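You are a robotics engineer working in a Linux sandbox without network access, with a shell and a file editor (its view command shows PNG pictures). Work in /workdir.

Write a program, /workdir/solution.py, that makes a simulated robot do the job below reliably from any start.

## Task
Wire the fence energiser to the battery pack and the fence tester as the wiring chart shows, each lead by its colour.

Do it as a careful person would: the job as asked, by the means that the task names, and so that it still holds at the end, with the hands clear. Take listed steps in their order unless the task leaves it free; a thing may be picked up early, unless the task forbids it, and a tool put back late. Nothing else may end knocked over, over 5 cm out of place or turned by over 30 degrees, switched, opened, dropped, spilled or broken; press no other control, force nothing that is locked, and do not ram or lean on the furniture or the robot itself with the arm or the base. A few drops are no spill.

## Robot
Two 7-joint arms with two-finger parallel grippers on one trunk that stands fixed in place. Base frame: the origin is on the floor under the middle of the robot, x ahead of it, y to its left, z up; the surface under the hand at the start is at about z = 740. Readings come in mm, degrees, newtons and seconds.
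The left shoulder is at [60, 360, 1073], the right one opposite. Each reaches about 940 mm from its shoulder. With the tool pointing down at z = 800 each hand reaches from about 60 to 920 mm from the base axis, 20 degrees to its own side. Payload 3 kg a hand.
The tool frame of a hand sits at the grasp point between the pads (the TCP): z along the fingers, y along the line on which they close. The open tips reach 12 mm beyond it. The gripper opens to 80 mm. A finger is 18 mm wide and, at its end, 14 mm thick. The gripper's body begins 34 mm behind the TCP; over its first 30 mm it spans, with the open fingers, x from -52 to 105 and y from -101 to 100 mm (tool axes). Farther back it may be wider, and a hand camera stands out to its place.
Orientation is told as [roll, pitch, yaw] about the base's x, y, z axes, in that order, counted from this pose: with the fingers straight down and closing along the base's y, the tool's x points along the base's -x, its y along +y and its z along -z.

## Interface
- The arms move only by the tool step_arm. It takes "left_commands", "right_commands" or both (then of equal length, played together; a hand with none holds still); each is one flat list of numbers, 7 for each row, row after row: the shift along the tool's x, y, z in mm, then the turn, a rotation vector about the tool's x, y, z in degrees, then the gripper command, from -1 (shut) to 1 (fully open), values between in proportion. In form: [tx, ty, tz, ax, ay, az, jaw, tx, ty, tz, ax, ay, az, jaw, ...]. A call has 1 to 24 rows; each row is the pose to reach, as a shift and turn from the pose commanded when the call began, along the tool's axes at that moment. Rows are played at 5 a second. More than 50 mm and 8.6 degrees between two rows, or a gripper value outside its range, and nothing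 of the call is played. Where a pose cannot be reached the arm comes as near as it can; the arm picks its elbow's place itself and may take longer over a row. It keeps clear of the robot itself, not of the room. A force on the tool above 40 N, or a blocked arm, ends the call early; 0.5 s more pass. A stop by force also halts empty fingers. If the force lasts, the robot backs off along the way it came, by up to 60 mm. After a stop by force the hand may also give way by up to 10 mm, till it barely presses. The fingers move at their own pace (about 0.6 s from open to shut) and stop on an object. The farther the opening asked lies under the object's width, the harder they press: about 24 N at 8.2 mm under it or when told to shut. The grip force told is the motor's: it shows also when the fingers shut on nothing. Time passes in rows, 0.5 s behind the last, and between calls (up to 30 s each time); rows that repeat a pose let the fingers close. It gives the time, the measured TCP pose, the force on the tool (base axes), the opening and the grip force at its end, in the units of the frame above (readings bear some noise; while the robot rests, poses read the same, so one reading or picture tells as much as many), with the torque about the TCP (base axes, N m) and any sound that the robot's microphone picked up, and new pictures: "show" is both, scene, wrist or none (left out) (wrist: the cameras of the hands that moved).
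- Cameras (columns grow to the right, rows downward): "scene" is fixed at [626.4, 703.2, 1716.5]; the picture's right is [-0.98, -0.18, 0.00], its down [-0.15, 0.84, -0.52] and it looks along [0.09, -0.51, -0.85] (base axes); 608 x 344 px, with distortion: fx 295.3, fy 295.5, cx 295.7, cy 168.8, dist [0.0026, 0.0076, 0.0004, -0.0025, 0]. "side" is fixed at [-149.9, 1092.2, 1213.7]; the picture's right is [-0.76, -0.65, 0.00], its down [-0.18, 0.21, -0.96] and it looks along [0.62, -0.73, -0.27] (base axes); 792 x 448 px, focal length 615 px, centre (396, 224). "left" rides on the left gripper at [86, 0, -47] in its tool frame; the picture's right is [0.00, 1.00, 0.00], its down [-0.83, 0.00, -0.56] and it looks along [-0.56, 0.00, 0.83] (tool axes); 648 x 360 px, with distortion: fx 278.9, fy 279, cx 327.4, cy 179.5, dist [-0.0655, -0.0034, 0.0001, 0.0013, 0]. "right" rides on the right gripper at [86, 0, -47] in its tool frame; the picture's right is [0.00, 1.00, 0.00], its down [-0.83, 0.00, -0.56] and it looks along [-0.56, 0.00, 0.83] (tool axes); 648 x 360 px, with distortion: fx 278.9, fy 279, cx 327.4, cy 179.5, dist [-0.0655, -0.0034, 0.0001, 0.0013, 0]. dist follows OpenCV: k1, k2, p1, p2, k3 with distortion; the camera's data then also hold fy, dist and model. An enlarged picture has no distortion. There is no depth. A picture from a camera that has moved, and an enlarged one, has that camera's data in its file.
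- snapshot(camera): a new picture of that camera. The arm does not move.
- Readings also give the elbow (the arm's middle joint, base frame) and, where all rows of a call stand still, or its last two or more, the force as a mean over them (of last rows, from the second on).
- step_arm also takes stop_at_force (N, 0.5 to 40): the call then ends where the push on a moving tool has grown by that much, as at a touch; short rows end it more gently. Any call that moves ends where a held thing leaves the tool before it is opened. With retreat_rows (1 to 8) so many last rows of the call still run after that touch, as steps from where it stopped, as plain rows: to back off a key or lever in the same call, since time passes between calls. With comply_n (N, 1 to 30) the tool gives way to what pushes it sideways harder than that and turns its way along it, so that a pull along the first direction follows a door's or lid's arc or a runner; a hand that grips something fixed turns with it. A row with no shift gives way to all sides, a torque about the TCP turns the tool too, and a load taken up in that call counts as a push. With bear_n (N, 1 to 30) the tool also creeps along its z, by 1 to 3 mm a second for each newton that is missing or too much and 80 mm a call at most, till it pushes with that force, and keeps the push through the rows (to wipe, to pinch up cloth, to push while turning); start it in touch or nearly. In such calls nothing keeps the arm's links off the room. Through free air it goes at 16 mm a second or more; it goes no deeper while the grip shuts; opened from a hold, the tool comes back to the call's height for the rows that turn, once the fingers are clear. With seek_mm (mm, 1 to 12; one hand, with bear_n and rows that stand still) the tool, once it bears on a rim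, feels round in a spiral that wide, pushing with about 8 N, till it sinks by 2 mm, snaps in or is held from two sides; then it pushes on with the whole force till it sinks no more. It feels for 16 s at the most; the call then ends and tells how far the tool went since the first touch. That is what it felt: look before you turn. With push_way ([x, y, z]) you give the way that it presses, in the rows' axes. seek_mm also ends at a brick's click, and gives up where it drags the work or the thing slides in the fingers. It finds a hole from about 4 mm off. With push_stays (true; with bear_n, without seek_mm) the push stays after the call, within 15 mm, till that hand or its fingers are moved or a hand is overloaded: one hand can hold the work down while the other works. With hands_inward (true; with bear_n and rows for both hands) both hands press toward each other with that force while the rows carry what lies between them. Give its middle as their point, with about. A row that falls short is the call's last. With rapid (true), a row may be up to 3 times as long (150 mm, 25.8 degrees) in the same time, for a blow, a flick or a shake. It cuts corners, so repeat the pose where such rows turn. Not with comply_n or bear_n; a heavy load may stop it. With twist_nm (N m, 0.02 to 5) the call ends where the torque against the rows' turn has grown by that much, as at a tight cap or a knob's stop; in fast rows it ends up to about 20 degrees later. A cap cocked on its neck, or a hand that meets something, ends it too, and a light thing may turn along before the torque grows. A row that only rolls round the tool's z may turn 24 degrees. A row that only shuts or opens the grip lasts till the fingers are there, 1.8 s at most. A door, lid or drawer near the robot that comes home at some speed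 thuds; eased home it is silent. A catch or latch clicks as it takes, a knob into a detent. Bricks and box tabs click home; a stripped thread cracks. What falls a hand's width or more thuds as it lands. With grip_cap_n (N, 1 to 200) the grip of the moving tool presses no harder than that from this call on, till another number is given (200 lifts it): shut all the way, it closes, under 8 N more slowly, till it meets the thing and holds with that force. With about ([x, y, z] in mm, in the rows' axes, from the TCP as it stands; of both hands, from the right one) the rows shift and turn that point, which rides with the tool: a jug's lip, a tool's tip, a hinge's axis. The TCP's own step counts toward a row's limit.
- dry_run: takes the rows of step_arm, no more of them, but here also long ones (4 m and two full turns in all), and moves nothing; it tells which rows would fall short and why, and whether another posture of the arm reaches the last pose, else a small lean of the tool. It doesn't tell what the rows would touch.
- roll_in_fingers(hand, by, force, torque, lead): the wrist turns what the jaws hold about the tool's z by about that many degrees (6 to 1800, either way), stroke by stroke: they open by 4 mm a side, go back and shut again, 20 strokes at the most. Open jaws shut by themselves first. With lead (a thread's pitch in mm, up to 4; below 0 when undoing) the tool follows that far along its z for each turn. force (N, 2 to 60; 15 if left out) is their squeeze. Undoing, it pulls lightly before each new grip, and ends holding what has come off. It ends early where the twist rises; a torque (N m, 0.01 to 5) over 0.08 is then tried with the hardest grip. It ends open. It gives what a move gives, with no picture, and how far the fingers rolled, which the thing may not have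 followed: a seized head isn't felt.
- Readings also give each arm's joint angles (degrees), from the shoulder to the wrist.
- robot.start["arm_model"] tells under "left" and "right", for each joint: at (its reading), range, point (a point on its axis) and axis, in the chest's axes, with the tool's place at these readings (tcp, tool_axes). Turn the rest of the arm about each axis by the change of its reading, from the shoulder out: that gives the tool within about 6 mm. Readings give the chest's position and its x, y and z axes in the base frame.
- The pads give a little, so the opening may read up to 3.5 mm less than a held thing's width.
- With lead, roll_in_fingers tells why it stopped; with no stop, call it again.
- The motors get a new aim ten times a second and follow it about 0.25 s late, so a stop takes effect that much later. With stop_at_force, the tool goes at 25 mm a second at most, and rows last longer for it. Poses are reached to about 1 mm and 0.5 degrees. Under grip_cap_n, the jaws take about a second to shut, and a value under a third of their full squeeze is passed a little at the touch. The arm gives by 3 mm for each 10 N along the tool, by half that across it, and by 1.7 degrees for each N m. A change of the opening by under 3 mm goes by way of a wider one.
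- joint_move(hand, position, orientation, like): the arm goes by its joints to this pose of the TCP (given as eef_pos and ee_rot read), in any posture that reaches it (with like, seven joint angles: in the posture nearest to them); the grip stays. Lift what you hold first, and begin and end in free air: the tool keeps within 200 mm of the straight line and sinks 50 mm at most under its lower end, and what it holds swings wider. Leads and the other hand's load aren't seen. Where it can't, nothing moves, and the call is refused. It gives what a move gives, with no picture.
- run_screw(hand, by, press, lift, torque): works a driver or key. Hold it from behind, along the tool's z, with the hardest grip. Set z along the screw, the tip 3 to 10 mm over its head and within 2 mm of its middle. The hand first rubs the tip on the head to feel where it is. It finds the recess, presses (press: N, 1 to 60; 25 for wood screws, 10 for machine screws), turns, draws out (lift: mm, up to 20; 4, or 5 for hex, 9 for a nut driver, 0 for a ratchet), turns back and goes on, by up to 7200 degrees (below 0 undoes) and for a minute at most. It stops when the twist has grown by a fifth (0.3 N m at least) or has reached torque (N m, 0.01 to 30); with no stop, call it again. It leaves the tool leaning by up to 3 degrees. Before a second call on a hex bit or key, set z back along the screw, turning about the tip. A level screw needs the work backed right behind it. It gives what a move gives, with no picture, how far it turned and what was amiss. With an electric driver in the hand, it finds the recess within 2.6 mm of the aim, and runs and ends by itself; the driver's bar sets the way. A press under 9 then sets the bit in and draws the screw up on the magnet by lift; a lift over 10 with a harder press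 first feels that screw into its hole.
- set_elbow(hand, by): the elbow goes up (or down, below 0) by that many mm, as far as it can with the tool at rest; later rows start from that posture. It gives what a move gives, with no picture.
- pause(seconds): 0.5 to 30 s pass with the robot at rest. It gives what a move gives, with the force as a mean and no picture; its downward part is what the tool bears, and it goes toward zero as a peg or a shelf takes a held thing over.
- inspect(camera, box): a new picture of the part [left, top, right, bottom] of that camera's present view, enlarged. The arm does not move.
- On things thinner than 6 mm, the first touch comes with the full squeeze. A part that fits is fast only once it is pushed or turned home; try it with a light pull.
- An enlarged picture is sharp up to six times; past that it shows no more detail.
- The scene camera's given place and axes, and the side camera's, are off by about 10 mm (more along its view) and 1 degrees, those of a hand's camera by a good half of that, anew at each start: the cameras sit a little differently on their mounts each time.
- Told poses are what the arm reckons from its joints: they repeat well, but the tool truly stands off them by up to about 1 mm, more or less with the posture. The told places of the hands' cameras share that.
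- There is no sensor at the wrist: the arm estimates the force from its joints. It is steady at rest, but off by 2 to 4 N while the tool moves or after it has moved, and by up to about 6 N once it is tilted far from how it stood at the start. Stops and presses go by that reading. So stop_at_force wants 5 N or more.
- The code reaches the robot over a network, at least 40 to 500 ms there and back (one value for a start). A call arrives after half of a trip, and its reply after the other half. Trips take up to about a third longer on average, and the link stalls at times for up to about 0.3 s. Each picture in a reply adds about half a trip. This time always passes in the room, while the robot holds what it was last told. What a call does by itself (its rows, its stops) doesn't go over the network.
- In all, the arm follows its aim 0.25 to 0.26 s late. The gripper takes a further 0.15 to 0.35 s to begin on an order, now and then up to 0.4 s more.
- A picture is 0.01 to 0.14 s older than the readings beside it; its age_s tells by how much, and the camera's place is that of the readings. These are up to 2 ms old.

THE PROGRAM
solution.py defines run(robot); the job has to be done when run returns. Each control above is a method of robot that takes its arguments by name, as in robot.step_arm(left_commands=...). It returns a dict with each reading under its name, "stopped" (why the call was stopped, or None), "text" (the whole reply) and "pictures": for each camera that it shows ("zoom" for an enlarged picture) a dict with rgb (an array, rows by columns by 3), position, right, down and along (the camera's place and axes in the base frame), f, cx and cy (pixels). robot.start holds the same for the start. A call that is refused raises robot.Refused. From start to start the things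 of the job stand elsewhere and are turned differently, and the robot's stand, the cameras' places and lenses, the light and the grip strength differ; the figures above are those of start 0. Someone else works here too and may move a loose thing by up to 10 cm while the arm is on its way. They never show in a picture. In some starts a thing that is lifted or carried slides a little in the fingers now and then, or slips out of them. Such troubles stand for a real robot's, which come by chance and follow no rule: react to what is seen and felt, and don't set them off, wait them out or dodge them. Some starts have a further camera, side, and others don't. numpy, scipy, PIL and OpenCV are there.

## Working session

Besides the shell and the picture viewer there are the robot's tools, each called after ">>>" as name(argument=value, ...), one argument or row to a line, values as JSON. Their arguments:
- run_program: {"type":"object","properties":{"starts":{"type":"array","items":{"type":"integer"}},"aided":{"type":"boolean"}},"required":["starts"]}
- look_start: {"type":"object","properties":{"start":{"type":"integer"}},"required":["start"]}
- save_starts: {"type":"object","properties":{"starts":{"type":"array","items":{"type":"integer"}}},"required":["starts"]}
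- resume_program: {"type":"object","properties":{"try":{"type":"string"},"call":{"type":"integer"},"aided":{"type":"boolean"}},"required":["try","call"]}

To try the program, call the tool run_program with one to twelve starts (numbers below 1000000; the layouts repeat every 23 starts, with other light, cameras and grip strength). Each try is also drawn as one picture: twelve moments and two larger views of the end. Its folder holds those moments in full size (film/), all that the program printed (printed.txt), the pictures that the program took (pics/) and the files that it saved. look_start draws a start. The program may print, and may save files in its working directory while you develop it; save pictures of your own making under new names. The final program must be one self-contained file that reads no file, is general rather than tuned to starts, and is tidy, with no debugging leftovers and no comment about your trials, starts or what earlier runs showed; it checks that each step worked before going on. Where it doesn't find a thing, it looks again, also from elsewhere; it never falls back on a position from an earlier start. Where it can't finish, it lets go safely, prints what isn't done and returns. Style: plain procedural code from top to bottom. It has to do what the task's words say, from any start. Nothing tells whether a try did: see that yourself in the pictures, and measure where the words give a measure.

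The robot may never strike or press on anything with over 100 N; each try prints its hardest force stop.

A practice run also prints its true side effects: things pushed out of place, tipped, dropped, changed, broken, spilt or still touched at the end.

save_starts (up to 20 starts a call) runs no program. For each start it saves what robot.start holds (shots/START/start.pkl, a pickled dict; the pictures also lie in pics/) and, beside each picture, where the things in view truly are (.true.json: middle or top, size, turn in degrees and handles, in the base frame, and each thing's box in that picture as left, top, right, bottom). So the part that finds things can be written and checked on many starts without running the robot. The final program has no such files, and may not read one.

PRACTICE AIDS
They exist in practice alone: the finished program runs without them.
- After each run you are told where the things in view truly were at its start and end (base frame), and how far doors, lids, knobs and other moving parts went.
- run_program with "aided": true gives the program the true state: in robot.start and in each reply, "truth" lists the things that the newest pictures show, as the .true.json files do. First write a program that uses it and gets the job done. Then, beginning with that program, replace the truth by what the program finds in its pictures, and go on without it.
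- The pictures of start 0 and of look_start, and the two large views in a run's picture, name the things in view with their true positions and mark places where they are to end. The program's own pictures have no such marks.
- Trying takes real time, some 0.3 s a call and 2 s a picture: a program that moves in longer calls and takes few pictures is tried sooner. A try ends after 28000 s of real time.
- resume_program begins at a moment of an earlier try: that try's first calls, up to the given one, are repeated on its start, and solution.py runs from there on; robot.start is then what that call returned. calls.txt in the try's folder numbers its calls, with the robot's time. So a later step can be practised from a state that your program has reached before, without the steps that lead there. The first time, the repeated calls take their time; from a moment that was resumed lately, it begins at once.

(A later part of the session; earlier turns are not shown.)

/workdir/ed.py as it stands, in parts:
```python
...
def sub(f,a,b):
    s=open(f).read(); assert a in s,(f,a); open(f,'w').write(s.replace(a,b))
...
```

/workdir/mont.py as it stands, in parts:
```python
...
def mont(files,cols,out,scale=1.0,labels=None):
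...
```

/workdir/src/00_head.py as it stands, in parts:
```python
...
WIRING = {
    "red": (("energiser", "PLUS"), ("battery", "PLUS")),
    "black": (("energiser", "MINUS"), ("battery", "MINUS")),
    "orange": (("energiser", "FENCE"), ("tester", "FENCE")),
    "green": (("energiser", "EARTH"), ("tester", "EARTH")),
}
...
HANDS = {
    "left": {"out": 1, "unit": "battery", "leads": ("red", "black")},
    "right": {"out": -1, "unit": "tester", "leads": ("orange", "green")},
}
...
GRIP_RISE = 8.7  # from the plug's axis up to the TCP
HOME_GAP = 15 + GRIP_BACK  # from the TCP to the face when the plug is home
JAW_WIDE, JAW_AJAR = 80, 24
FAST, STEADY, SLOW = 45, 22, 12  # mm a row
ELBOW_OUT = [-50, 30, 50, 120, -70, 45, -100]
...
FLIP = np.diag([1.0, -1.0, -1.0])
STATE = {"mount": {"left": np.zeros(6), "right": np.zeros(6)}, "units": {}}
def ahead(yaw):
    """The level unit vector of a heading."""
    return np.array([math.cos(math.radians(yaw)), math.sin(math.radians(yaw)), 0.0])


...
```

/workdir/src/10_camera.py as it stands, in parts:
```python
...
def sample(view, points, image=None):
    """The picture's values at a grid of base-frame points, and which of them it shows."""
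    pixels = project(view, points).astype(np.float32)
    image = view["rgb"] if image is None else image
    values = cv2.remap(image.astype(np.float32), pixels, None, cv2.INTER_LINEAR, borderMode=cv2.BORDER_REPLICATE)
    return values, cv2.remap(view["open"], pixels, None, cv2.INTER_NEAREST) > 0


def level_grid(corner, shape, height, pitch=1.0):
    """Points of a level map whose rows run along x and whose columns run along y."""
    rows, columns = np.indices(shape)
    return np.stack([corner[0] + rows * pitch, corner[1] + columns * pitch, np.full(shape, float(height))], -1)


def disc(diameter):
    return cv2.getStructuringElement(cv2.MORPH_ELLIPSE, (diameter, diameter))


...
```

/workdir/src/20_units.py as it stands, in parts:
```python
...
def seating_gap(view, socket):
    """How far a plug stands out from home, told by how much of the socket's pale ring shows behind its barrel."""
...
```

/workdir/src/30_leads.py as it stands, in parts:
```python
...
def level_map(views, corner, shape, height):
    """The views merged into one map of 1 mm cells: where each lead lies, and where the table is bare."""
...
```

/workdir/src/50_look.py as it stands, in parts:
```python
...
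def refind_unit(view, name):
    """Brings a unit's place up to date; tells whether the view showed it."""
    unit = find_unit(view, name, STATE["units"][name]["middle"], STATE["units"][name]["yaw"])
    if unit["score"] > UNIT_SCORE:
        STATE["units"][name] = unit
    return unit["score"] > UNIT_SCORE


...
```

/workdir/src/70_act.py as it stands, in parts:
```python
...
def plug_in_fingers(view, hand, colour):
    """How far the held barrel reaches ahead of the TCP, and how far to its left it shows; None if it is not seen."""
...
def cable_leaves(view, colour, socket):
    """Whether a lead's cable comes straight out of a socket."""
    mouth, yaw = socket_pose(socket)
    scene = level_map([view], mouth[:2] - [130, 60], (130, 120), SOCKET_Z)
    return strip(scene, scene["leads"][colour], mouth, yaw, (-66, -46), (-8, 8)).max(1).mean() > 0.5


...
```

```bash
cd /workdir && cat src/60_plan.py src/70_act.py
```

```text
# ---------------------------------------------------------------- choosing the next step

def wrapped(angle):
    return (angle + 180) % 360 - 180


def heading_of(vector):
    return math.degrees(math.atan2(vector[1], vector[0]))


def other_lead(hand, colour):
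    return next(name for name in HANDS[hand]["leads"] if name != colour)


def fingers_fit(scene, hand, colour, point, yaw, half_width):
    """Whether no cable or plug, other than the piece to be gripped, lies where the fingers come down."""
    own, other = (strip(scene, scene["leads"][name], point, yaw, (-10, 11), (-28, 28)) > 0.6 for name in (colour, other_lead(hand, colour)))
    return other.sum() + own[:, np.abs(np.arange(-28, 29)) > half_width].sum() < 20


def misses_at(grip):
    return sum(np.linalg.norm(grip[:2] - missed[:2]) < 12 for missed in STATE["missed"])


def grip_pose(plug, skew, tilt):
    position = plug["middle"] * [1, 1, 0] - GRIP_BACK * ahead(plug["yaw"]) + (PLUG_Z + GRIP_RISE) * UP
    return pose_at(position, plug["yaw"] + skew, tilt)


def way_to_lane(grip):
    """The poses that take a gripped plug up and round into the lane in front of the units."""
    lifted = at_height(grip, CARRY_Z)
    drawn = shifted(lifted, [min(front_line() - LANE_GAP - grip[0], 0), 0, 0])
    return [lifted, drawn, pose_at([front_line() - LANE_GAP, *drawn[1:3]], 0, grip[4])]


def plug_grips(scene, hand, plug):
    """The poses in which the hand fits round a plug and can carry it off; skewed fingers turn the plug as they shut."""
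    out = HANDS[hand]["out"]
    for skew, tilt in itertools.product((0, -12, 12, -24, 24), (35, 42)):
        grip = grip_pose(plug, out * skew, tilt)
        if -30 < out * grip[3] < 115 and grip[0] > STATE["edge"] - 5 and hand_clear(scene, [grip, *way_to_lane(grip)]):
            yield grip


def plan_pick(robot, scene, hand, colour, plug):
    """A pose in which to take a plug as it lies, or None."""
    if fingers_fit(scene, hand, colour, grip_pose(plug, 0, 0)[:3], plug["yaw"], 10):
        for grip in plug_grips(scene, hand, plug):
            if misses_at(grip) < 2 and in_reach(robot, hand, route(hand, grip) + way_to_lane(grip)):
                return grip
    return None


def pinch_pose(scene, hand, point, tangent, lift):
    """A pose in which the hand fits round a lead at a point, its fingertips this far above the table; or None."""
    out = HANDS[hand]["out"]
    yaw = out * ((out * tangent + 35) % 180 - 35)
    for tilt, skew in ((0, 0), (-15, 0), (15, 0), (30, 0), (0, 20), (0, -20), (30, 20), (30, -20)):
        height = TABLE_Z + lift + 12 * math.cos(math.radians(tilt)) + 9 * abs(math.sin(math.radians(tilt)))
        grip = pose_at(point * [1, 1, 0] + height * UP, yaw + skew, tilt)
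        if point[0] > STATE["edge"] + 5 and not misses_at(grip) and hand_clear(scene, [grip]):
            return grip
    return None


def carries(hand, plug, grip):
    """Ways to set down elsewhere a plug that is held at or close behind its barrel, each with where it then lies."""
    out, unit = HANDS[hand]["out"], STATE["units"][HANDS[hand]["unit"]]
    turn = out * np.clip(out * (grip[3] - plug["yaw"]), -25, 140) - grip[3]
    offset = Rotation.from_euler("z", turn, degrees=True).apply((grip[:3] - plug["middle"]) * [1, 1, 0])
    lifted = shifted(grip, 20 * UP)
    for x, aside in itertools.product(STATE["edge"] + np.arange(75, 170, 15), range(20, 330, 20)):
        middle = np.array([x, unit["middle"][1] + out * aside, lifted[2]])
        goal = pose_at(middle + offset, grip[3] + turn, grip[4])
        yield {"middle": middle, "yaw": plug["yaw"] + turn}, [lifted, shifted(lifted, [min(goal[0] - grip[0], 0), 0, 0]), goal]


def drags(hand, plug, grip):
    """Ways to draw a cable along the table, each with where the plug that trails behind it then lies."""
    lifted = shifted(grip, 14 * UP)
    first_rope = (plug["middle"] - grip[:3]) * [1, 1, 0]
    length = np.linalg.norm(first_rope)
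    for x, left in itertools.product(STATE["edge"] + np.arange(-70, 200, 20), range(-180, 181, 30)):
        poses = [lifted, shifted(lifted, [min(max(x, front_line() - 115) - grip[0], 0), 0, 0]), shifted(lifted, [x - grip[0], left, 0])]
        middle = plug["middle"]
        for pose in way_points(lifted, poses[1:], 15):
            rope = (middle - pose[:3]) * [1, 1, 0]
            if np.linalg.norm(rope) < length - 10:
                break
            middle = middle - rope * max(0, 1 - length / np.linalg.norm(rope))
        else:
            yield {"middle": middle, "yaw": wrapped(plug["yaw"] + heading_of(rope) - heading_of(first_rope))}, poses


def cable_allows(colour, pose, spare):
    """Whether the hand can go there with this much cable between it and the lead's end that is plugged in."""
    mouths = [socket_pose(socket)[0] for socket in WIRING[colour] if socket in STATE["plugged"]]
    return all(pose[0] > STATE["edge"] + 10 and np.linalg.norm(pose[:3] - mouth) < 0.8 * spare for mouth in mouths)


def place_cost(scene, hand, staying, plug):
    """How poor a place this is to pick a plug up from."""
    unit = STATE["units"][HANDS[hand]["unit"]]
    clutter = sum(min(60, np.sum(strip(scene, staying, plug["middle"], plug["yaw"], (-reach - 10, reach), (-reach, reach)) > 0.6)) for reach in (32, 48))
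    off_lane = abs(plug["middle"][0] - (unit["middle"][0] - 55))
    before_sockets = max(0, 75 - HANDS[hand]["out"] * (plug["middle"] - unit["middle"])[1])
    return clutter + off_lane + 0.4 * before_sockets + abs(plug["yaw"])


def plan_shift(robot, scene, hand, colour, plug):
    """A grip on a lead and a way to move it, so that its plug comes to lie where it can be picked up; or None."""
    cable = trace_cable(scene, colour, plug)
    plans = []
    for step in [0, *range(1, min(len(cable) - 1, 26), 2)]:
        if step == 0:
            grip = pinch_pose(scene, hand, plug["middle"], plug["yaw"], 4.0)
        else:
            tangent = heading_of(cable[step + 1] - cable[step - 1])
            fits = fingers_fit(scene, hand, colour, cable[step], tangent, 7)
            grip = pinch_pose(scene, hand, cable[step], tangent, 0.4) if fits else None
        if grip is None:
            continue
        moving = np.vstack([plug["middle"] + 25 * ahead(plug["yaw"]), cable[:step + 14 if step < 14 else None]])
        staying = cv2.polylines(scene["leads"][colour].copy(), [np.int32(moving[:, 1::-1] - scene["corner"][::-1])], False, 0, 20)
        staying = np.maximum(staying, scene["leads"][other_lead(hand, colour)])
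        awkward = 20 + 5 * step if step <= 5 else 5 * abs(step - 19)
        for moved, poses in (carries if step <= 5 else drags)(hand, plug, grip):
            distance = np.linalg.norm((moved["middle"] - plug["middle"])[:2])
            if distance > 20 and moved["middle"][0] > STATE["edge"] + 70 and cable_allows(colour, poses[-1], CABLE_LENGTH - 10 * step):
                plans.append((place_cost(scene, hand, staying, moved) + 0.2 * distance + awkward, moved, [grip, *poses]))
    refused = set()
    for _, moved, poses in sorted(plans, key=lambda plan: plan[0]):
        if tuple(poses[0]) not in refused and hand_clear(scene, poses) and hand_clear(scene, [grip_pose(moved, 0, 42)]):
            if in_reach(robot, hand, route(hand, poses[0]) + poses[1:]):
                print('predicted', moved, file=LOG)  # DEBUG
                return poses
            refused.add(tuple(poses[0]))
    return None


def buried_length(scene, hand, colour, plugs):
    """How many mm of a lead's cable the other lead hides, that is, lies on."""
    hidden = (cv2.dilate(scene["leads"][other_lead(hand, colour)], disc(9)) > 0.6) & (cv2.dilate(scene["leads"][colour], disc(3)) < 0.3)
    lengths = [0.0]
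    for plug in plugs:
        cable = np.vstack([plug["middle"] + 15 * ahead(plug["yaw"]), trace_cable(scene, colour, plug)])
        points = np.linspace(cable[:-1], cable[1:], 10, endpoint=False)
        lengths.append((look_up(scene, hidden, points) * look_up(scene, scene["on_table"], points)).sum())
    return max(lengths)


def empty_sockets(colour):
    return [socket for socket in WIRING[colour] if socket not in STATE["plugged"]]


def loose_plugs(scene, hand):
    """The loose plugs as (colour, plug) in the order to take them.

    A lead that is half done comes first, then one that lies on top, then the nearer one;
    of one lead, the plug next to the units comes first.
    """
    leads = []
    for colour in HANDS[hand]["leads"]:
        mouths = [socket_pose(socket)[0] for socket in WIRING[colour] if socket in STATE["plugged"]]
        plugs = [plug for plug in find_plugs(scene, colour) if all(np.linalg.norm(plug["middle"] - mouth) > 55 for mouth in mouths)]
        plugs = sorted(plugs[:len(empty_sockets(colour))], key=lambda plug: HANDS[hand]["out"] * plug["middle"][1])
        if plugs:
            rank = (not mouths, buried_length(scene, hand, colour, plugs) // 3, plugs[0]["middle"][0])
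            leads.append((rank, colour, plugs))
    return [(colour, plug) for _, colour, plugs in sorted(leads, key=lambda lead: lead[0]) for plug in plugs]

# ---------------------------------------------------------------- handling the leads

def let_go(robot, hand):
    """Opens the fingers a little and lifts them off whatever they held."""
    set_jaw(robot, hand, JAW_AJAR)
    pose = STATE["aim"][hand]
    move(robot, hand, [shifted(pose, 45 * UP - 0.3 * max(pose[4], 0) * ahead(pose[3]))], STEADY)


def hover_over(robot, hand, grip):
    """Brings the open fingers just above a grip and maps what lies below; None if something was in the way."""
    hover = shifted(grip, 45 * UP)
    if not (travel(robot, hand, at_height(grip, TABLE_Z + 150), JAW_AJAR + 12) and move(robot, hand, [hover], stop_at_force=12)):
        return None
    return level_map([picture(robot, hand)], grip[:2] - 100, (200, 200), PLUG_Z)


def close_on(robot, hand, grip, opening, widths):
    """Lowers the fingers to a grip and shuts them; tells whether they hold something of the expected width."""
    move(robot, hand, [shifted(grip, 25 * UP), grip], jaw=opening, stop_at_force=8)
    return STATE["aim"][hand][2] < grip[2] + 2 and widths[0] < set_jaw(robot, hand, 0) < widths[1]


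def shift_lead(robot, hand, colour, poses):
    """Pinches a lead at the first pose, moves it through the others and lets go; tells whether that worked."""
    grip = poses[0]
    scene = hover_over(robot, hand, grip)
    if scene is None:
        return False
    section = strip(scene, scene["leads"][colour], grip[:3], grip[3], (-3, 3), (-11, 11)).mean(0)
    if section.sum() < 2:
        return False
    grip = shifted(grip, np.average(np.arange(-11, 12), weights=section) * ahead(grip[3] + 90))
    held = close_on(robot, hand, grip, section.sum() + 16, BARREL_WIDTHS if section.sum() > 8 else CABLE_WIDTHS)
    moved = held and move(robot, hand, poses[1:], SLOW)
    if held:
        move(robot, hand, [at_height(STATE["aim"][hand], grip[2] + 5)], stop_at_force=8)
    let_go(robot, hand)
    return moved


def pick(robot, hand, colour, plug, grip):
    """Takes a plug by its barrel, after a close look at it; gives the pose of the grip, or None."""
    scene = hover_over(robot, hand, grip)
    if scene is None:
        return None
    skew = grip[3] - plug["yaw"]
    for seen in find_plugs(scene, colour):
        better = grip_pose(seen, skew, grip[4])
        if np.abs(better - grip).max() < 10:
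            if close_on(robot, hand, better, JAW_AJAR + 0.4 * abs(skew), BARREL_WIDTHS):
                return better
            let_go(robot, hand)
            break
    return None


def lay_down(robot, hand, grip):
    """Takes the held plug back the way it came and lowers it to the table."""
    way = way_to_lane(grip)[::-1]
    here = STATE["aim"][hand]
    move(robot, hand, [at_height(here, CARRY_Z), shifted(way[0], [0, here[1] - way[0][1], 0]), *way], STEADY)
    move(robot, hand, [at_height(STATE["aim"][hand], grip[2] + 2)], stop_at_force=8)


def plug_in_fingers(view, hand, colour):
    """How far the held barrel reaches ahead of the TCP, and how far to its left it shows; None if it is not seen."""
    pose = measured_pose(hand)
    scene = level_map([view], pose[:2] - 60, (120, 120), pose[2] - GRIP_RISE)
    front = strip(scene, scene["leads"][colour], pose[:3], pose[3], (15, 36), (-11, 11))
    rows = np.argmin(np.append(front.sum(1) > 9, False))
    if rows < 2:
        return None
    return 14.5 + rows, np.average(np.arange(-11, 12), weights=front[rows - 2:rows].sum(0))


def before_socket(socket, gap, tilt):
    """The pose that holds a plug in line with a socket, this far short of home."""
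    mouth, yaw = socket_pose(socket)
    return pose_at(mouth - (HOME_GAP + gap) * ahead(yaw) + GRIP_RISE * UP, yaw, tilt)


def press(robot, hand, home, **options):
    """Presses the held plug along its axis; gives whether it snapped, and how far short of home it stopped."""
    pose = STATE["aim"][hand]
    way = tool_axes(pose).T @ ahead(home[3])
    STATE["reading"] = robot.step_arm(**rows_for(hand, [pose] * 8), push_way=way.tolist(), **options)
    STATE["aim"][hand] = measured_pose(hand)
    return "snap" in str(STATE["reading"].get("heard")), (home - STATE["aim"][hand])[:3] @ ahead(home[3])


def push_home(robot, hand, home, seek):
    """Pushes the held plug home, feeling for the hole if the pin meets the rim; tells whether the pin went in."""
    snapped, short = press(robot, hand, home, bear_n=15)
    if not snapped and not -4 < short < PIN_IN:
        snapped, short = press(robot, hand, home, bear_n=16, seek_mm=seek)
    if not snapped and short < PIN_IN:
        snapped, short = press(robot, hand, home, bear_n=24, comply_n=4)
    return snapped or short < PIN_IN


def plug_in(robot, hand, colour, socket, grip):
    """Carries the held plug to a socket and pushes it in; tells whether it went in."""
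    tilt = grip[4]
    way = way_to_lane(grip)
    for seek in (5, 9):
        lookout = at_height(before_socket(socket, LANE_GAP - HOME_GAP, tilt + 16), CARRY_Z)
        if not move(robot, hand, [*way, shifted(lookout, [min(front_line() - LANE_GAP - lookout[0], 0), 0, 0])], STEADY):
            return False
        way = []
        view = picture(robot, hand)
        held = plug_in_fingers(view, hand, colour)
        if held is None or not refind_unit(view, socket[0]):
            return False
        home = before_socket(socket, held[0] - HOME_GAP, tilt)
        home = shifted(home, -held[1] * ahead(home[3] + 90))
        poised = shifted(home, -21 * ahead(home[3]))
        if move(robot, hand, [shifted(poised, 12 * UP - 8 * ahead(home[3])), poised], STEADY, stop_at_force=10):
            if push_home(robot, hand, home, seek):
                return True
        move(robot, hand, [shifted(STATE["aim"][hand], -20 * ahead(home[3]))], SLOW)
    return False


def connect(robot, hand, colour, plug, grip):
    """Takes a plug to its lead's next empty socket, or lays it down again if it will not go in; tells which."""
    grip = pick(robot, hand, colour, plug, grip)
    if grip is None:
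        return False
    socket = empty_sockets(colour)[0]
    if plug_in(robot, hand, colour, socket, grip):
        STATE["plugged"].add(socket)
    elif STATE["reading"][hand + "_width"] > 1:
        lay_down(robot, hand, grip)
    let_go(robot, hand)
    return socket in STATE["plugged"]


def cable_leaves(view, colour, socket):
    """Whether a lead's cable comes straight out of a socket."""
    mouth, yaw = socket_pose(socket)
    scene = level_map([view], mouth[:2] - [130, 60], (130, 120), SOCKET_Z)
    return strip(scene, scene["leads"][colour], mouth, yaw, (-66, -46), (-8, 8)).max(1).mean() > 0.5


def check_sockets(robot, hand):
    """Looks at this hand's sockets: a plug that stands out is pushed home again, one that is gone is struck off."""
    for pushes_left in (2, 1, 0):
        view = look_at_sockets(robot, hand)
        if view is None:
            return
        proud = []
        for colour in HANDS[hand]["leads"]:
            for socket in STATE["plugged"].intersection(WIRING[colour]):
                gap = seating_gap(view, socket)
                if gap < 1.3:
                    STATE["seated"].add(socket)
                    continue
                STATE["seated"].discard(socket)
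                if cable_leaves(view, colour, socket):
                    proud.append((socket, min(gap, 9)))
                else:
                    STATE["plugged"].remove(socket)
        if not (proud and pushes_left):
            return
        for socket, gap in proud:
            grip = before_socket(socket, gap + 1, 38)
            if move(robot, hand, [shifted(grip, 60 * UP)], STEADY, JAW_AJAR + 4) and close_on(robot, hand, grip, JAW_AJAR + 4, BARREL_WIDTHS):
                press(robot, hand, grip, bear_n=22, comply_n=4)
            let_go(robot, hand)


def take_step(robot, scene, hand):
    """Connects one plug, or moves one to where it can be picked up; tells whether there was anything to try."""
    for colour, plug in loose_plugs(scene, hand):
        grip = plan_pick(robot, scene, hand, colour, plug)
        if grip is not None:
            if not connect(robot, hand, colour, plug, grip):
                STATE["missed"].append(grip)
            return True
        poses = plan_shift(robot, scene, hand, colour, plug)
        if poses is not None:
            shift_lead(robot, hand, colour, poses)
            STATE["missed"].append(poses[0])
            return True
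    return False


def wire_side(robot, hand):
    """Works step by step, with a new look before each, until this hand's leads are in or nothing more can be done."""
    idle = 0
    check_sockets(robot, hand)
    for _ in range(14):
        if idle == len(LOOK_SHIFTS) or not any(empty_sockets(colour) for colour in HANDS[hand]["leads"]):
            break
        scene = look_at_leads(robot, hand, LOOK_SHIFTS[idle])
        idle = 0 if take_step(robot, scene, hand) else idle + 1
        check_sockets(robot, hand)
    travel(robot, hand, look_pose(hand, "rest"))


def run(robot):
    STATE.update(reading=robot.start, units={}, plugged=set(), seated=set(), missed=[], hand_points=hand_points())
    STATE.update(mount={hand: np.zeros(6) for hand in HANDS}, jaw={hand: JAW_WIDE for hand in HANDS})
    STATE.update(aim={hand: measured_pose(hand) for hand in HANDS})
    if get_bearings(robot):
        for hand in HANDS:
            wire_side(robot, hand)
    for colour, sockets in WIRING.items():
        for name, label in sorted(set(sockets) - STATE["seated"]):
            print(f"Not done: the {colour} lead is not home in the {name}'s {label} socket.")
```

```bash
cd /workdir && cat build.py dbg.py dbg_run.py ed.py vw.py maps.py tb.py
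```

```text
import glob,sys,re
s='\n\n\n'.join(open(f).read().strip('\n') for f in sorted(glob.glob('src/*.py')))+'\n'
if 'final' in sys.argv: s=''.join(l for l in s.splitlines(True) if '# DEBUG' not in l)
if 'final' not in sys.argv: s+='\n\n'+open('dbg.py').read()+open('dbg_run.py').read()
for f in sys.argv[1:]:
    if f.endswith('.py'): s+='\n'+open(f).read()
open('solution.py','w').write(s); compile(s,'solution.py','exec')
def draw_scene(scene, views, plugs=(), traces=(), heights=None, marks=()):
    grid=level_grid(scene['corner'],scene['seen'].shape,scene['height'])
    im=np.zeros(grid.shape,np.float32); near=np.full(grid.shape[:2],np.inf)
    for v in views:
        a,ok=sample(v,grid); d=np.where(ok,np.linalg.norm(grid-v['position'],axis=2),np.inf)
        im[d<near]=a[d<near]; near=np.minimum(near,d)
    im=np.ascontiguousarray(im[...,::-1]).astype(np.uint8)
    px=lambda p: tuple(int(round(v)) for v in (np.asarray(p)[:2]-scene['corner'])[::-1])
    if heights is not None:
        im[cv2.morphologyEx(np.float32(heights),cv2.MORPH_GRADIENT,disc(3))>0]=(255,0,255)
    for t in traces:
        for p in t: cv2.circle(im,px(p),2,(255,255,0),-1)
    for p in plugs:
        cv2.arrowedLine(im,px(p['middle']),px(p['middle']+45*ahead(p['yaw'])),(255,255,255),2)
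    for a,b in marks: cv2.arrowedLine(im,px(a),px(b),(0,255,255),2)
    return np.ascontiguousarray(im[::-1,::-1])

import pickle, time, traceback
np.set_printoptions(precision=1, suppress=True, linewidth=220)
LOG = open('log.txt', 'w'); DB = {'n': 0, 'views': [], 'scene': None}
def say(*a):
    print('%6.1f' % STATE['reading']['time'], *a, file=LOG); LOG.flush()
class Spy:
    def __init__(s, r): s.r = r; s.start = r.start; s.Refused = r.Refused; s.n = 0
    def __getattr__(s, name):
        def f(**k):
            s.n += 1
            r = getattr(s.r, name)(**k)
            h = k.get('hand') or ('left' if 'left_commands' in k else 'right')
            if name in ('step_arm', 'joint_move'):
                print('      #%d' % s.n, h[0], r[h + '_eef_pos'], r[h + '_ee_rot'], 'F', r[h + '_contact_force'], 'w', r[h + '_width'], 'q', [int(q) for q in r[h + '_joint angles']], ('STOP ' + r['stopped']) if r['stopped'] else '', ('HEARD ' + str(r['heard'])) if r.get('heard') else '', r.get('the %s tool went since the first touch' % h, ''), file=LOG)
            if name == 'dry_run' and 'every row' not in r['text']: say('   dry', r['text'][:200].replace('\n', ' '))
            if name in ('snapshot', 'inspect'): DB['truth'] = r.get('truth'); DB['call'] = s.n
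            return r
        return f
def wrap(name, after=None, before=None):
    f = globals()[name]
    def g(*a, **k):
        if before: before(*a)
        r = f(*a, **k)
        if after: after(r, *a)
        return r
    globals()[name] = g
def keep(v, *a):
    import copy
    DB['views'].append(dict(view={k: x for k, x in v.items() if k != 'tints'}, call=DB['call'], truth=DB.get('truth'), by=[f.name for f in traceback.extract_stack() if f.name not in ('g', 'keep')][-3:],
        state=copy.deepcopy({k: x for k, x in STATE.items() if k not in ('reading', 'hand_points')})))
wrap('picture', keep)
wrap('level_map', lambda r, views, *a: r.update(views=views))
def flush():
    if DB['scene']:
        sc, P = DB['scene']; DB['n'] += 1
        cv2.imwrite('map_%02d.jpg' % DB['n'], draw_scene(sc, sc['views'], [p for c, p in P], [trace_cable(sc, c, p)[::2] for c, p in P], sc['heights'], DB['marks']))
    DB['scene'] = None
def seen(r, scene, hand):
    flush(); DB['scene'] = (scene, r); DB['marks'] = []
    say('MAP', DB['n'] + 1, hand, ' | '.join('%s %s %.0f %.2f' % (c, p['middle'][:2], p['yaw'], p['score']) for c, p in r))
wrap('loose_plugs', seen)
wrap('buried_length', lambda r, s, h, c, p: r > 0.3 and say('  buried', c, round(float(r), 1)))
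wrap('find_unit', lambda r, v, n, *a: say('  unit', n, r['middle'][:2], round(float(r['yaw']), 1), round(float(r['score']), 2)))
def tugging(robot, hand, c, poses):
    say('TUG', c, poses[0][:5], '->', poses[-1][:5]); DB['marks'] += list(zip(poses[1:], poses[2:]))
wrap('shift_lead', lambda r,*a: r or say('  TUGFAIL'), tugging)
def picking(robot, hand, c, p, g):
    say('PICK', c, g[:5], 'skew', g[3]-p['yaw']); DB['marks'].append((g[:3] - 100 * ahead(g[3] + 90), g[:3] + 100 * ahead(g[3] + 90)))
wrap('pick', lambda r, *a: say('  picked' if r is not None else '  PICKFAIL', r), picking)
wrap('plug_in', lambda r, robot, h, c, s, *a: say('PLUGGED' if r else 'PLUGFAIL', s))
wrap('calibrate', lambda r, h, *a: say('calib', h, r, STATE['mount'][h]))
wrap('get_bearings', lambda r, *a: say('bearings', r, STATE.get('bench'), STATE.get('edge')))
wrap('seating_gap', lambda r, v, s: say('  gap' if r < 1.0 else '  GAP', s, round(float(r), 1)))
def inhand(r, v, h, c):
    p = measured_pose(h); t = [t for t in DB.get('truth') or [] if t['name'] == c + ' plug' and np.linalg.norm(t['centre'] - p[:3]) < 40]
    say('  held', np.array(r), [((np.array(t['centre']) - p[:3]), t.get('yaw'), t.get('tilt')) for t in t])
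wrap('plug_in_fingers', inhand)
wrap('press', lambda r, *a: say('  press', r[0], round(float(r[1]), 1)))
real_run = run
def run(robot):
    try:
        real_run(Spy(robot))
    except Exception:
        say('CRASH', traceback.format_exc()); print(traceback.format_exc())
    flush(); say('END', sorted(STATE['plugged']).__len__())
    pickle.dump(DB['views'], open('views.pkl', 'wb'))
import re
def sub(f,a,b):
    s=open(f).read(); assert a in s,(f,a); open(f,'w').write(s.replace(a,b))
def func(f,name,new):
    s=open(f).read(); m=re.search(r'^def %s\(.*?(?=^def |\Z)'%name,s,re.S|re.M); assert m,name
    open(f,'w').write(s[:m.start()]+(new.strip('\n')+'\n\n\n' if new else '')+s[m.end():])
H,C,U,L,M,K,P,A=['src/'+n+'.py' for n in '00_head 10_camera 20_units 30_leads 40_motion 50_look 60_plan 70_act'.split()]
import sys
exec(open('tb.py').read())
def load(run,s): return pickle.load(open(f'runs/{run}_start{s}/views.pkl','rb'))
if __name__=='__main__':
    ims=[];L=[]
    for a in sys.argv[2:]:
        s,cs=a.split(':'); D=load(sys.argv[1],s)
        for c in cs.split(','):
            d=min(D,key=lambda d:abs(d['call']-int(c))); ims.append(d['view']['rgb'][...,::-1]);L.append(f"{s}:{d['call']}")
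    mont(ims,min(3,len(ims)),'v/a.png',0.9,L)
import sys,cv2,glob
from mont import mont
ims=[];L=[]
for a in sys.argv[2:]:
    s,r=a.split(':'); lo,hi=(r.split('-')*2)[:2]
    for k in range(int(lo),int(hi)+1):
        im=cv2.imread(f'runs/{sys.argv[1]}_start{s}/map_{k:02d}.jpg')
        if im is not None: ims.append(im[60:,100:700]);L.append(f'{s}:{k}')
mont(ims,min(5,len(ims)),'v/a.png',0.55 if len(ims)>3 else 0.9,L)
import glob,pickle,time,sys
exec(''.join(open(f).read()+'\n' for f in sorted(glob.glob('src/*.py'))))
np.set_printoptions(precision=2,suppress=True,linewidth=200)
from mont import mont
CAL=pickle.load(open('cal.pkl','rb'))
def surveys():
    for f in sorted(glob.glob('runs/00[89]*/data.pkl')):
        D=pickle.load(open(f,'rb'))
        for hand in ('left','right'): STATE['mount'][hand]=CAL[f,hand]
        V={(n,h):make_view(r['pictures'][h],h,r) for n,h,r in D if h}
        T={}
        for n,h,r in D:
            for t in r['truth']: T[t['name'],round(t['centre'][0]/8),round(t['centre'][1]/8)]=t
        yield f[9:-9],D,V,list(T.values())
```

```bash
cd /workdir && grep -n "BARREL_WIDTHS\|CABLE_WIDTHS\|PIN_IN" src/*.py solution.py | head -20; python -m pyflakes solution.py 2>&1 | head; ls runs | tail -12; grep -h "picked\|TUG" -A3 runs/010_start0/log.txt | head -50; sed -n 1,40p runs/010_start0/calls.txt | cut -c1-200
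```

```text
src/70_act.py:34:    held = close_on(robot, hand, grip, section.sum() + 16, BARREL_WIDTHS if section.sum() > 8 else CABLE_WIDTHS)
src/70_act.py:51:            if close_on(robot, hand, better, JAW_AJAR + 0.4 * abs(skew), BARREL_WIDTHS):
src/70_act.py:95:    if not snapped and not -4 < short < PIN_IN:
src/70_act.py:97:    if not snapped and short < PIN_IN:
src/70_act.py:99:    return snapped or short < PIN_IN
src/70_act.py:168:            if move(robot, hand, [shifted(grip, 60 * UP)], STEADY, JAW_AJAR + 4) and close_on(robot, hand, grip, JAW_AJAR + 4, BARREL_WIDTHS):
solution.py:840:    held = close_on(robot, hand, grip, section.sum() + 16, BARREL_WIDTHS if section.sum() > 8 else CABLE_WIDTHS)
solution.py:857:            if close_on(robot, hand, better, JAW_AJAR + 0.4 * abs(skew), BARREL_WIDTHS):
solution.py:901:    if not snapped and not -4 < short < PIN_IN:
solution.py:903:    if not snapped and short < PIN_IN:
solution.py:905:    return snapped or short < PIN_IN
solution.py:974:            if move(robot, hand, [shifted(grip, 60 * UP)], STEADY, JAW_AJAR + 4) and close_on(robot, hand, grip, JAW_AJAR + 4, BARREL_WIDTHS):
python3.13: No module named pyflakes
009_start31
009_start32
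009_start33
009_start34
009_start35
009_start36
010_start0
010_start1
010_start22
010_start3
010_start4
010_start5
  64.3   picked [668.1 496.2 755.2 -37.   35.    0. ]
      #29 l [662.7, 299.6, 816.1] [-0.1, 35.1, 179.7] F [0.1, 0.3, -0.5] w 11.7 q [-48, 47, 49, 120, -118, 25, -87]   
      #30 l [648.4, 124.3, 815.7] [0.0, 35.1, 179.7] F [1.4, 0.1, 0.1] w 11.7 q [-30, 51, 54, 116, -113, 40, -80]   
  72.2   unit energiser [745.2  98.5] 0.0 0.83
--
 109.4   picked [634.1 332.7 755.2  46.   35.    0. ]
      #49 l [647.7, 252.9, 815.7] [0.3, 34.9, -179.8] F [0.5, 0.8, 0.7] w 12.2 q [-24, 35, 29, 119, -118, 15, -70]   
 114.5   unit battery [745.4 278.6] 0.0 0.82
      #51 l [687.4, 252.8, 816.1] [0.4, 34.9, -179.8] F [-0.5, -0.7, -1.5] w 12.2 q [-21, 39, 26, 112, -110, 14, -79]   
--
 145.7 TUG red [683.5 366.2 754.1 108.5 -15. ] -> [487.4 366.2 768.1 108.5 -15. ]
      #66 l [683.2, 366.1, 889.9] [-0.1, -15.0, -71.6] F [-0.5, 0.1, -0.1] w 33.6 q [-70, 81, 84, 108, -74, 70, -36]   
      #67 l [683.7, 365.7, 799.5] [-0.1, -15.0, -71.6] F [-0.9, 1.0, -0.5] w 33.6 q [-67, 82, 74, 106, -77, 60, -37]   
      #69 l [683.8, 366.2, 754.1] [0.0, -15.0, -71.6] F [-1.0, 2.7, 1.1] w 23.7 q [-65, 82, 68, 104, -78, 55, -38]   
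--
 195.0   picked [682.3 346.7 755.2  10.   35.    0. ]
      #87 l [649.1, 174.8, 815.5] [-0.1, 35.1, 179.5] F [0.6, 0.8, 0.1] w 12.0 q [-41, 54, 58, 120, -117, 41, -83]   
 198.8   unit energiser [745.6  98.9] -0.4 0.7
      #89 l [689.1, 174.9, 815.7] [-0.1, 35.1, 179.5] F [0.3, -0.6, 0.6] w 12.0 q [-38, 58, 57, 112, -114, 40, -89]   
--
 221.8 TUG red [584.5 326.6 752.2  36.1   0. ] -> [527.4 416.6 766.2  36.1   0. ]
      #101 l [584.3, 326.7, 889.9] [-0.1, -0.1, -144.1] F [0.0, 0.9, -1.3] w 34.2 q [-60, 29, 63, 129, -39, 43, -113]   
      #102 l [584.9, 326.9, 796.7] [-0.1, -0.1, -144.1] F [0.5, 1.6, -0.2] w 34.2 q [-48, 39, 48, 127, -52, 36, -105]   
      #104 l [584.9, 325.6, 752.0] [0.0, -0.1, -144.1] F [0.4, 2.3, 2.3] w 24.1 q [-43, 44, 41, 124, -57, 33, -101]   
--
 315.1 TUG green [ 679.  -251.   752.2  -65.6    0. ] -> [527.4 -71.  766.2 -65.6   0. ]
      #147 r [679.7, -250.9, 890.2] [0.0, 0.1, 114.7] F [2.0, -1.4, -0.2] w 34.4 q [-11, 29, 22, 109, -15, 44, -94]   
      #148 r [679.7, -251.1, 796.8] [0.0, 0.1, 114.7] F [1.5, -0.5, -1.3] w 34.4 q [-8, 39, 18, 107, -20, 36, -91]   
      #150 r [679.5, -251.2, 752.5] [0.0, 0.1, 114.7] F [1.3, -0.7, 1.9] w 24.3 q [-6, 44, 16, 106, -22, 32, -90]   
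--
 351.7 TUG green [599.5 -49.2 752.2 -32.2   0. ] -> [ 547.4 -109.2  766.2  -32.2    0. ]
      #164 r [598.9, -50.2, 890.1] [0.2, 0.2, 147.9] F [2.1, 0.3, 0.5] w 34.0 q [4, 28, 27, 110, -18, 44, -105]   
      #165 r [599.3, -49.6, 796.7] [0.1, 0.2, 147.9] F [0.1, 1.2, 0.8] w 34.0 q [7, 39, 22, 109, -24, 36, -101]   
      #167 r [611.1, -22.0, 849.9] [0.2, 55.1, -179.4] F [1.9, -0.2, 1.9] w 79.6 q [26, 30, 8, 116, -120, 34, -37]   
--
 371.9 TUG green [599.7 -49.4 752.2 -32.5   0. ] -> [ 547.4 -109.4  766.2  -32.5    0. ]
      #174 r [598.9, -50.0, 889.7] [0.0, 0.1, 147.7] F [-1.1, -0.9, 0.5] w 33.9 q [6, 28, 24, 110, -16, 44, -107]   
      #175 r [599.6, -49.9, 797.4] [-0.1, 0.1, 147.8] F [0.4, 0.2, 1.1] w 33.9 q [9, 38, 20, 109, -22, 35, -103]   
      #177 r [610.9, -22.3, 849.7] [-0.2, 55.2, -179.7] F [0.5, 2.4, 2.4] w 80.0 q [29, 30, 5, 116, -120, 33, -36]   
--
 391.9 TUG green [599.7 -49.3 752.2 -32.    0. ] -> [ 547.4 -109.3  766.2  -32.     0. ]
      #184 r [598.6, -49.5, 889.7] [0.1, 0.2, 148.0] F [-0.1, -1.3, 2.2] w 34.6 q [9, 27, 21, 110, -14, 44, -108]   
      #185 r [599.4, -49.7, 796.9] [0.1, 0.2, 148.1] F [1.9, -1.6, 1.2] w 34.6 q [12, 38, 17, 109, -19, 35, -105]   
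      #187 r [611.0, -22.2, 849.9] [0.1, 55.0, -179.8] F [2.4, 0.4, 2.5] w 80.0 q [34, 30, 0, 116, -119, 31, -35]   
--
 412.4 TUG green [599.4 -49.1 752.2 -32.3   0. ] -> [ 547.4 -109.1  766.2  -32.3    0. ]
      #194 r [598.4, -49.3, 890.0] [0.2, 0.3, 147.8] F [0.0, -2.6, 2.1] w 34.6 q [11, 27, 20, 110, -13, 44, -108]   
      #195 r [598.8, -49.5, 796.9] [0.2, 0.3, 147.8] F [1.6, -0.8, 2.8] w 34.6 q [13, 37, 16, 109, -18, 35, -105]   
      #197 r [611.4, -21.6, 850.1] [-0.2, 54.9, -179.9] F [2.1, 0.8, 1.8] w 80.0 q [35, 30, -1, 116, -119, 30, -35]   
--
1 10.7 s joint_move
2 10.8 s snapshot
3 14.8 s step_arm
4 14.9 s snapshot
5 17.9 s step_arm
6 18.0 s snapshot
7 21.2 s step_arm
8 21.4 s snapshot
9 27.2 s joint_move
10 27.4 s snapshot
11 31.3 s step_arm
12 31.5 s snapshot
13 34.4 s step_arm
14 34.6 s snapshot
15 37.1 s step_arm
16 37.2 s snapshot
17 43.8 s step_arm
18 44.0 s snapshot
19 49.0 s step_arm
20 49.2 s snapshot
21 51.5 s step_arm
22 51.7 s snapshot
23 52.5 s dry_run
24 55.2 s step_arm
25 59.6 s step_arm
26 59.8 s snapshot
27 62.7 s step_arm
28 64.3 s step_arm
29 69.8 s step_arm
30 72.2 s step_arm
31 72.4 s snapshot
32 75.4 s step_arm
33 77.5 s step_arm
34 82.9 s step_arm
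35 84.5 s step_arm
36 86.0 s step_arm
37 88.4 s step_arm
38 88.6 s snapshot
39 93.6 s step_arm
40 93.8 s snapshot
```

View /workdir/start0/pics/000_scene.png

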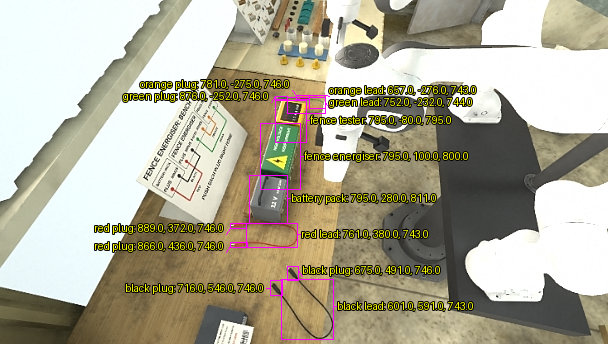

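```bash
cd /workdir && cat > lint.py <<'E'
import ast,builtins,sys,symtable
src=open('solution.py').read(); t=symtable.symtable(src,'s','exec')
G={s.get_name() for s in t.get_symbols() if s.is_assigned() or s.is_imported() or s.is_namespace()}
used=set()
def walk(x):
    for s in x.get_symbols():
        if s.is_referenced() and (s.is_global() or x is t): used.add(s.get_name())
    for c in x.get_children(): walk(c)
walk(t)
print('undefined',sorted(used-G-set(dir(builtins)))); print('unused',sorted(G-used))
print('lines',src.count('\n'),'long',sum(len(l)>130 for l in src.splitlines()))
E
python build.py final; python lint.py; grep -ho " w [0-9.]* " runs/010_*/log.txt | awk '{printf "%d\n",$2}' | sort -n | uniq -c | head -14; grep -h "HEARD\|first touch" runs/010_start0/log.txt | head -8 | cut -c1-260
```

```text
undefined ['BARREL_WIDTHS', 'CABLE_WIDTHS', 'PIN_IN']
unused ['run']
lines 1016 long 12
      1 0
     32 2
     26 3
      1 7
      1 9
    135 11
     82 12
     75 23
    107 24
      1 25
    108 33
    124 34
    358 79
    194 80
      #34 l [724.1, 125.6, 788.5] [-0.6, 34.1, 179.8] F [3.0, 0.1, -1.1] w 11.7 q [-24, 61, 49, 100, -108, 38, -90] STOP stopped in row 6 (left hand): it sank and bears again, or is held from two sides; the commanded pose is now the measured one HEARD snap [6.
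      #53 l [721.7, 253.1, 789.0] [-0.1, 34.2, -179.8] F [-2.0, -0.8, 0.3] w 12.2 q [-19, 46, 24, 104, -105, 14, -85] STOP stopped in row 6 (left hand): it sank and bears again, or is held from two sides; the commanded pose is now the measured one HEARD snap [
      #91 l [723.0, 174.5, 788.8] [-0.4, 34.1, 179.7] F [-2.3, 0.2, -1.1] w 12.0 q [-33, 63, 53, 104, -112, 39, -93] STOP stopped in row 6 (left hand): it sank and bears again, or is held from two sides; the commanded pose is now the measured one HEARD snap [6
      #110 l [611.7, 219.4, 849.3] [0.1, 54.9, 180.0] F [2.9, -0.7, 1.9] w 80.0 q [-40, 34, 53, 134, -148, 41, -44]  HEARD thud 
```

```bash
cd /workdir && python - <<'E'
from ed import *
sub(H,"JAW_WIDE, JAW_AJAR = 80, 24\n","PIN_IN = 10  # a plug less short of home than this has its pin in the hole\nJAW_WIDE, JAW_AJAR = 80, 24\nBARREL_WIDTHS, CABLE_WIDTHS = (9.5, 14), (1.2, 6.5)\n")
E
python build.py final; python lint.py
cat > t5.py <<'E'
exec(open('tb.py').read())
def load(run,s): return pickle.load(open(f'runs/{run}_start{s}/views.pkl','rb'))
def mp(v):
    position,axes=v['tool']; return np.concatenate([position, Rotation.from_matrix(axes @ FLIP).as_euler("ZYX", degrees=True) * [1, -1, 1]])
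for s in (0,1,3,4,5,22):
    D=load('010',s)
    for d in D:
        STATE.update(d['state']); v=d['view']; h=v['hand']
        measured_pose=lambda hand: mp(v)
        if 'plug_in' in d['by']:
            p=mp(v)
            t=[t for t in d['truth'] if t['name'].endswith('plug') and np.linalg.norm(t['centre']-p[:3])<40]
            if not t: print(s,d['call'],'no plug'); continue
            c=t[0]['name'].split()[0]; e=np.array(t[0]['centre'])-p[:3]
            print(s,d['call'],c,np.array(plug_in_fingers(v,h,c)),'true',np.array([e@ahead(p[3])+15,e@ahead(p[3]+90),e[2]]))
        if 'look_at_sockets' in d['by']:
            out=[]
            for c in HANDS[h]['leads']:
                for so in WIRING[c]:
                    if so in STATE['plugged']:
                        refind_unit(v,so[0]); out.append('%s %.1f %d'%(c,seating_gap(v,so),cable_leaves(v,c,so)))
            print('     ',s,d['call'],out)
E
python t5.py 2>&1 | cut -c1-150 | awk 'NR<=70'
```

```text
undefined []
unused ['run']
lines 1018 long 12
      0 18 []
0 31 black None true [23.6  -0.25 -8.7 ]
      0 38 ['black 0.6 1']
0 50 black None true [25.3   0.06 -8.7 ]
      0 57 ['black 0.3 1', 'black 0.3 1']
      0 76 ['black 0.3 1', 'black 0.3 1']
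0 88 red None true [24.9   0.29 -8.5 ]
      0 95 ['red 0.1 1', 'black 0.4 1', 'black 0.5 1']
      0 111 ['red 0.8 1', 'black 0.3 1', 'black 0.3 1']
      0 117 ['red 0.7 1', 'black 0.1 1', 'black 0.3 1']
      0 123 ['red 0.8 1', 'black 0.4 1', 'black 0.3 1']
      0 132 ['red 1.0 1', 'black 0.3 1', 'black 0.5 1']
      0 138 ['red 0.7 1', 'black 0.5 1', 'black 0.3 1']
      0 141 []
      0 158 []
      0 168 []
      0 178 []
      0 188 []
      0 198 []
      0 208 []
      0 218 []
      0 228 []
      0 238 []
      0 248 []
      0 258 []
      0 268 []
      0 278 []
      1 18 []
      1 37 []
1 49 red None true [25.2   0.82 -8.8 ]
      1 56 ['red 0.5 1']
1 69 red None true [26.4   0.08 -8.4 ]
      1 76 ['red 0.7 1', 'red 0.8 1']
      1 95 ['red 0.3 1', 'red 1.1 1']
1 108 black None true [26.4  -0.34 -9.  ]
      1 115 ['red 0.3 1', 'red 0.9 1', 'black 0.4 1']
1 128 black None true [26.3   0.84 -9.  ]
      1 137 ['red 0.7 1', 'red 1.0 1', 'black 0.4 1']
      1 139 ['red 0.6 1', 'red 7.4 1', 'black 0.4 1']
      1 141 ['red 0.4 1', 'red 1.4 1', 'black 0.7 1']
      1 150 ['red 0.6 1', 'red 1.0 1', 'black 0.3 1']
      1 156 ['red 0.4 1', 'red 1.1 1', 'black 0.5 1']
      1 162 ['red 0.2 1', 'red 1.2 1', 'black 0.3 1']
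      1 168 ['red 0.4 1', 'red 1.4 1', 'black 0.3 1']
      1 171 []
1 183 green None true [ 22.81  -0.69 -10.8 ]
      1 190 ['green 0.4 1']
1 202 green None true [24.5   0.03 -8.1 ]
1 208 green None true [24.7 -0.4 -8.8]
      1 215 ['green 0.5 1', 'green 0.5 1']
1 227 orange None true [23.7  -0.58 -8.3 ]
      1 234 ['orange 0.4 1', 'green 0.5 1', 'green 0.7 1']
1 247 orange None true [24.6  -0.17 -9.  ]
1 252 orange None true [23.9  -0.19 -9.  ]
      1 261 ['orange 0.2 1', 'green 0.5 1', 'green 0.5 1']
1 274 orange None true [23.8   0.32 -9.  ]
      1 281 ['orange 0.6 1', 'orange 0.6 1', 'green 0.7 1', 'green 0.5 1']
      3 18 []
3 31 black None true [24.3   0.72 -9.1 ]
      3 38 ['black 0.1 1']
      3 52 ['black -0.0 1']
      3 69 ['black 0.1 1']
      3 85 ['black 0.1 1']
3 97 black None true [26.7   0.64 -8.9 ]
      3 104 ['black 0.5 1', 'black -0.2 1']
      3 110 ['black 0.3 1', 'black -0.2 1']
      3 116 ['black 0.5 1', 'black -0.0 1']
      3 135 ['black 0.5 1', 'black 7.1 0']
3 147 red None true [24.6  0.4 -8.8]
      3 154 ['red 0.2 1', 'black 0.3 1', 'black 7.3 0']
```

```bash
cd /workdir && cat > t6.py <<'E'
exec(open('t5.py').read().split('for s in')[0])
ims=[]
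for s,call,c in ((0,31,'black'),(0,88,'red'),(1,183,'green'),(1,227,'orange')):
    d=[d for d in load('010',s) if d['call']==call][0]; STATE.update(d['state']); v=d['view']; p=mp(v)
    im=v['rgb'][...,::-1].copy(); im[cv2.morphologyEx(v['open'],cv2.MORPH_GRADIENT,disc(3))>0]=(255,0,255)
    ims.append(cv2.resize(im[60:300,204:444],(480,480)))
    g=level_grid(p[:2]-60,(480,480),p[2]-GRIP_RISE,0.25); a,ok=sample(v,g); ims.append(np.uint8(a[::-1,::-1,::-1]))
    sc=level_map([v],p[:2]-60,(120,120),p[2]-GRIP_RISE)
    ims.append(cv2.resize(np.uint8(np.dstack([sc['leads'][c]*255]*2+[sc['seen']*120]))[::-1,::-1],(480,480),interpolation=0))
mont(ims,6,'v/a.png',0.6)
E
python t6.py
```

```text
(no output)
```

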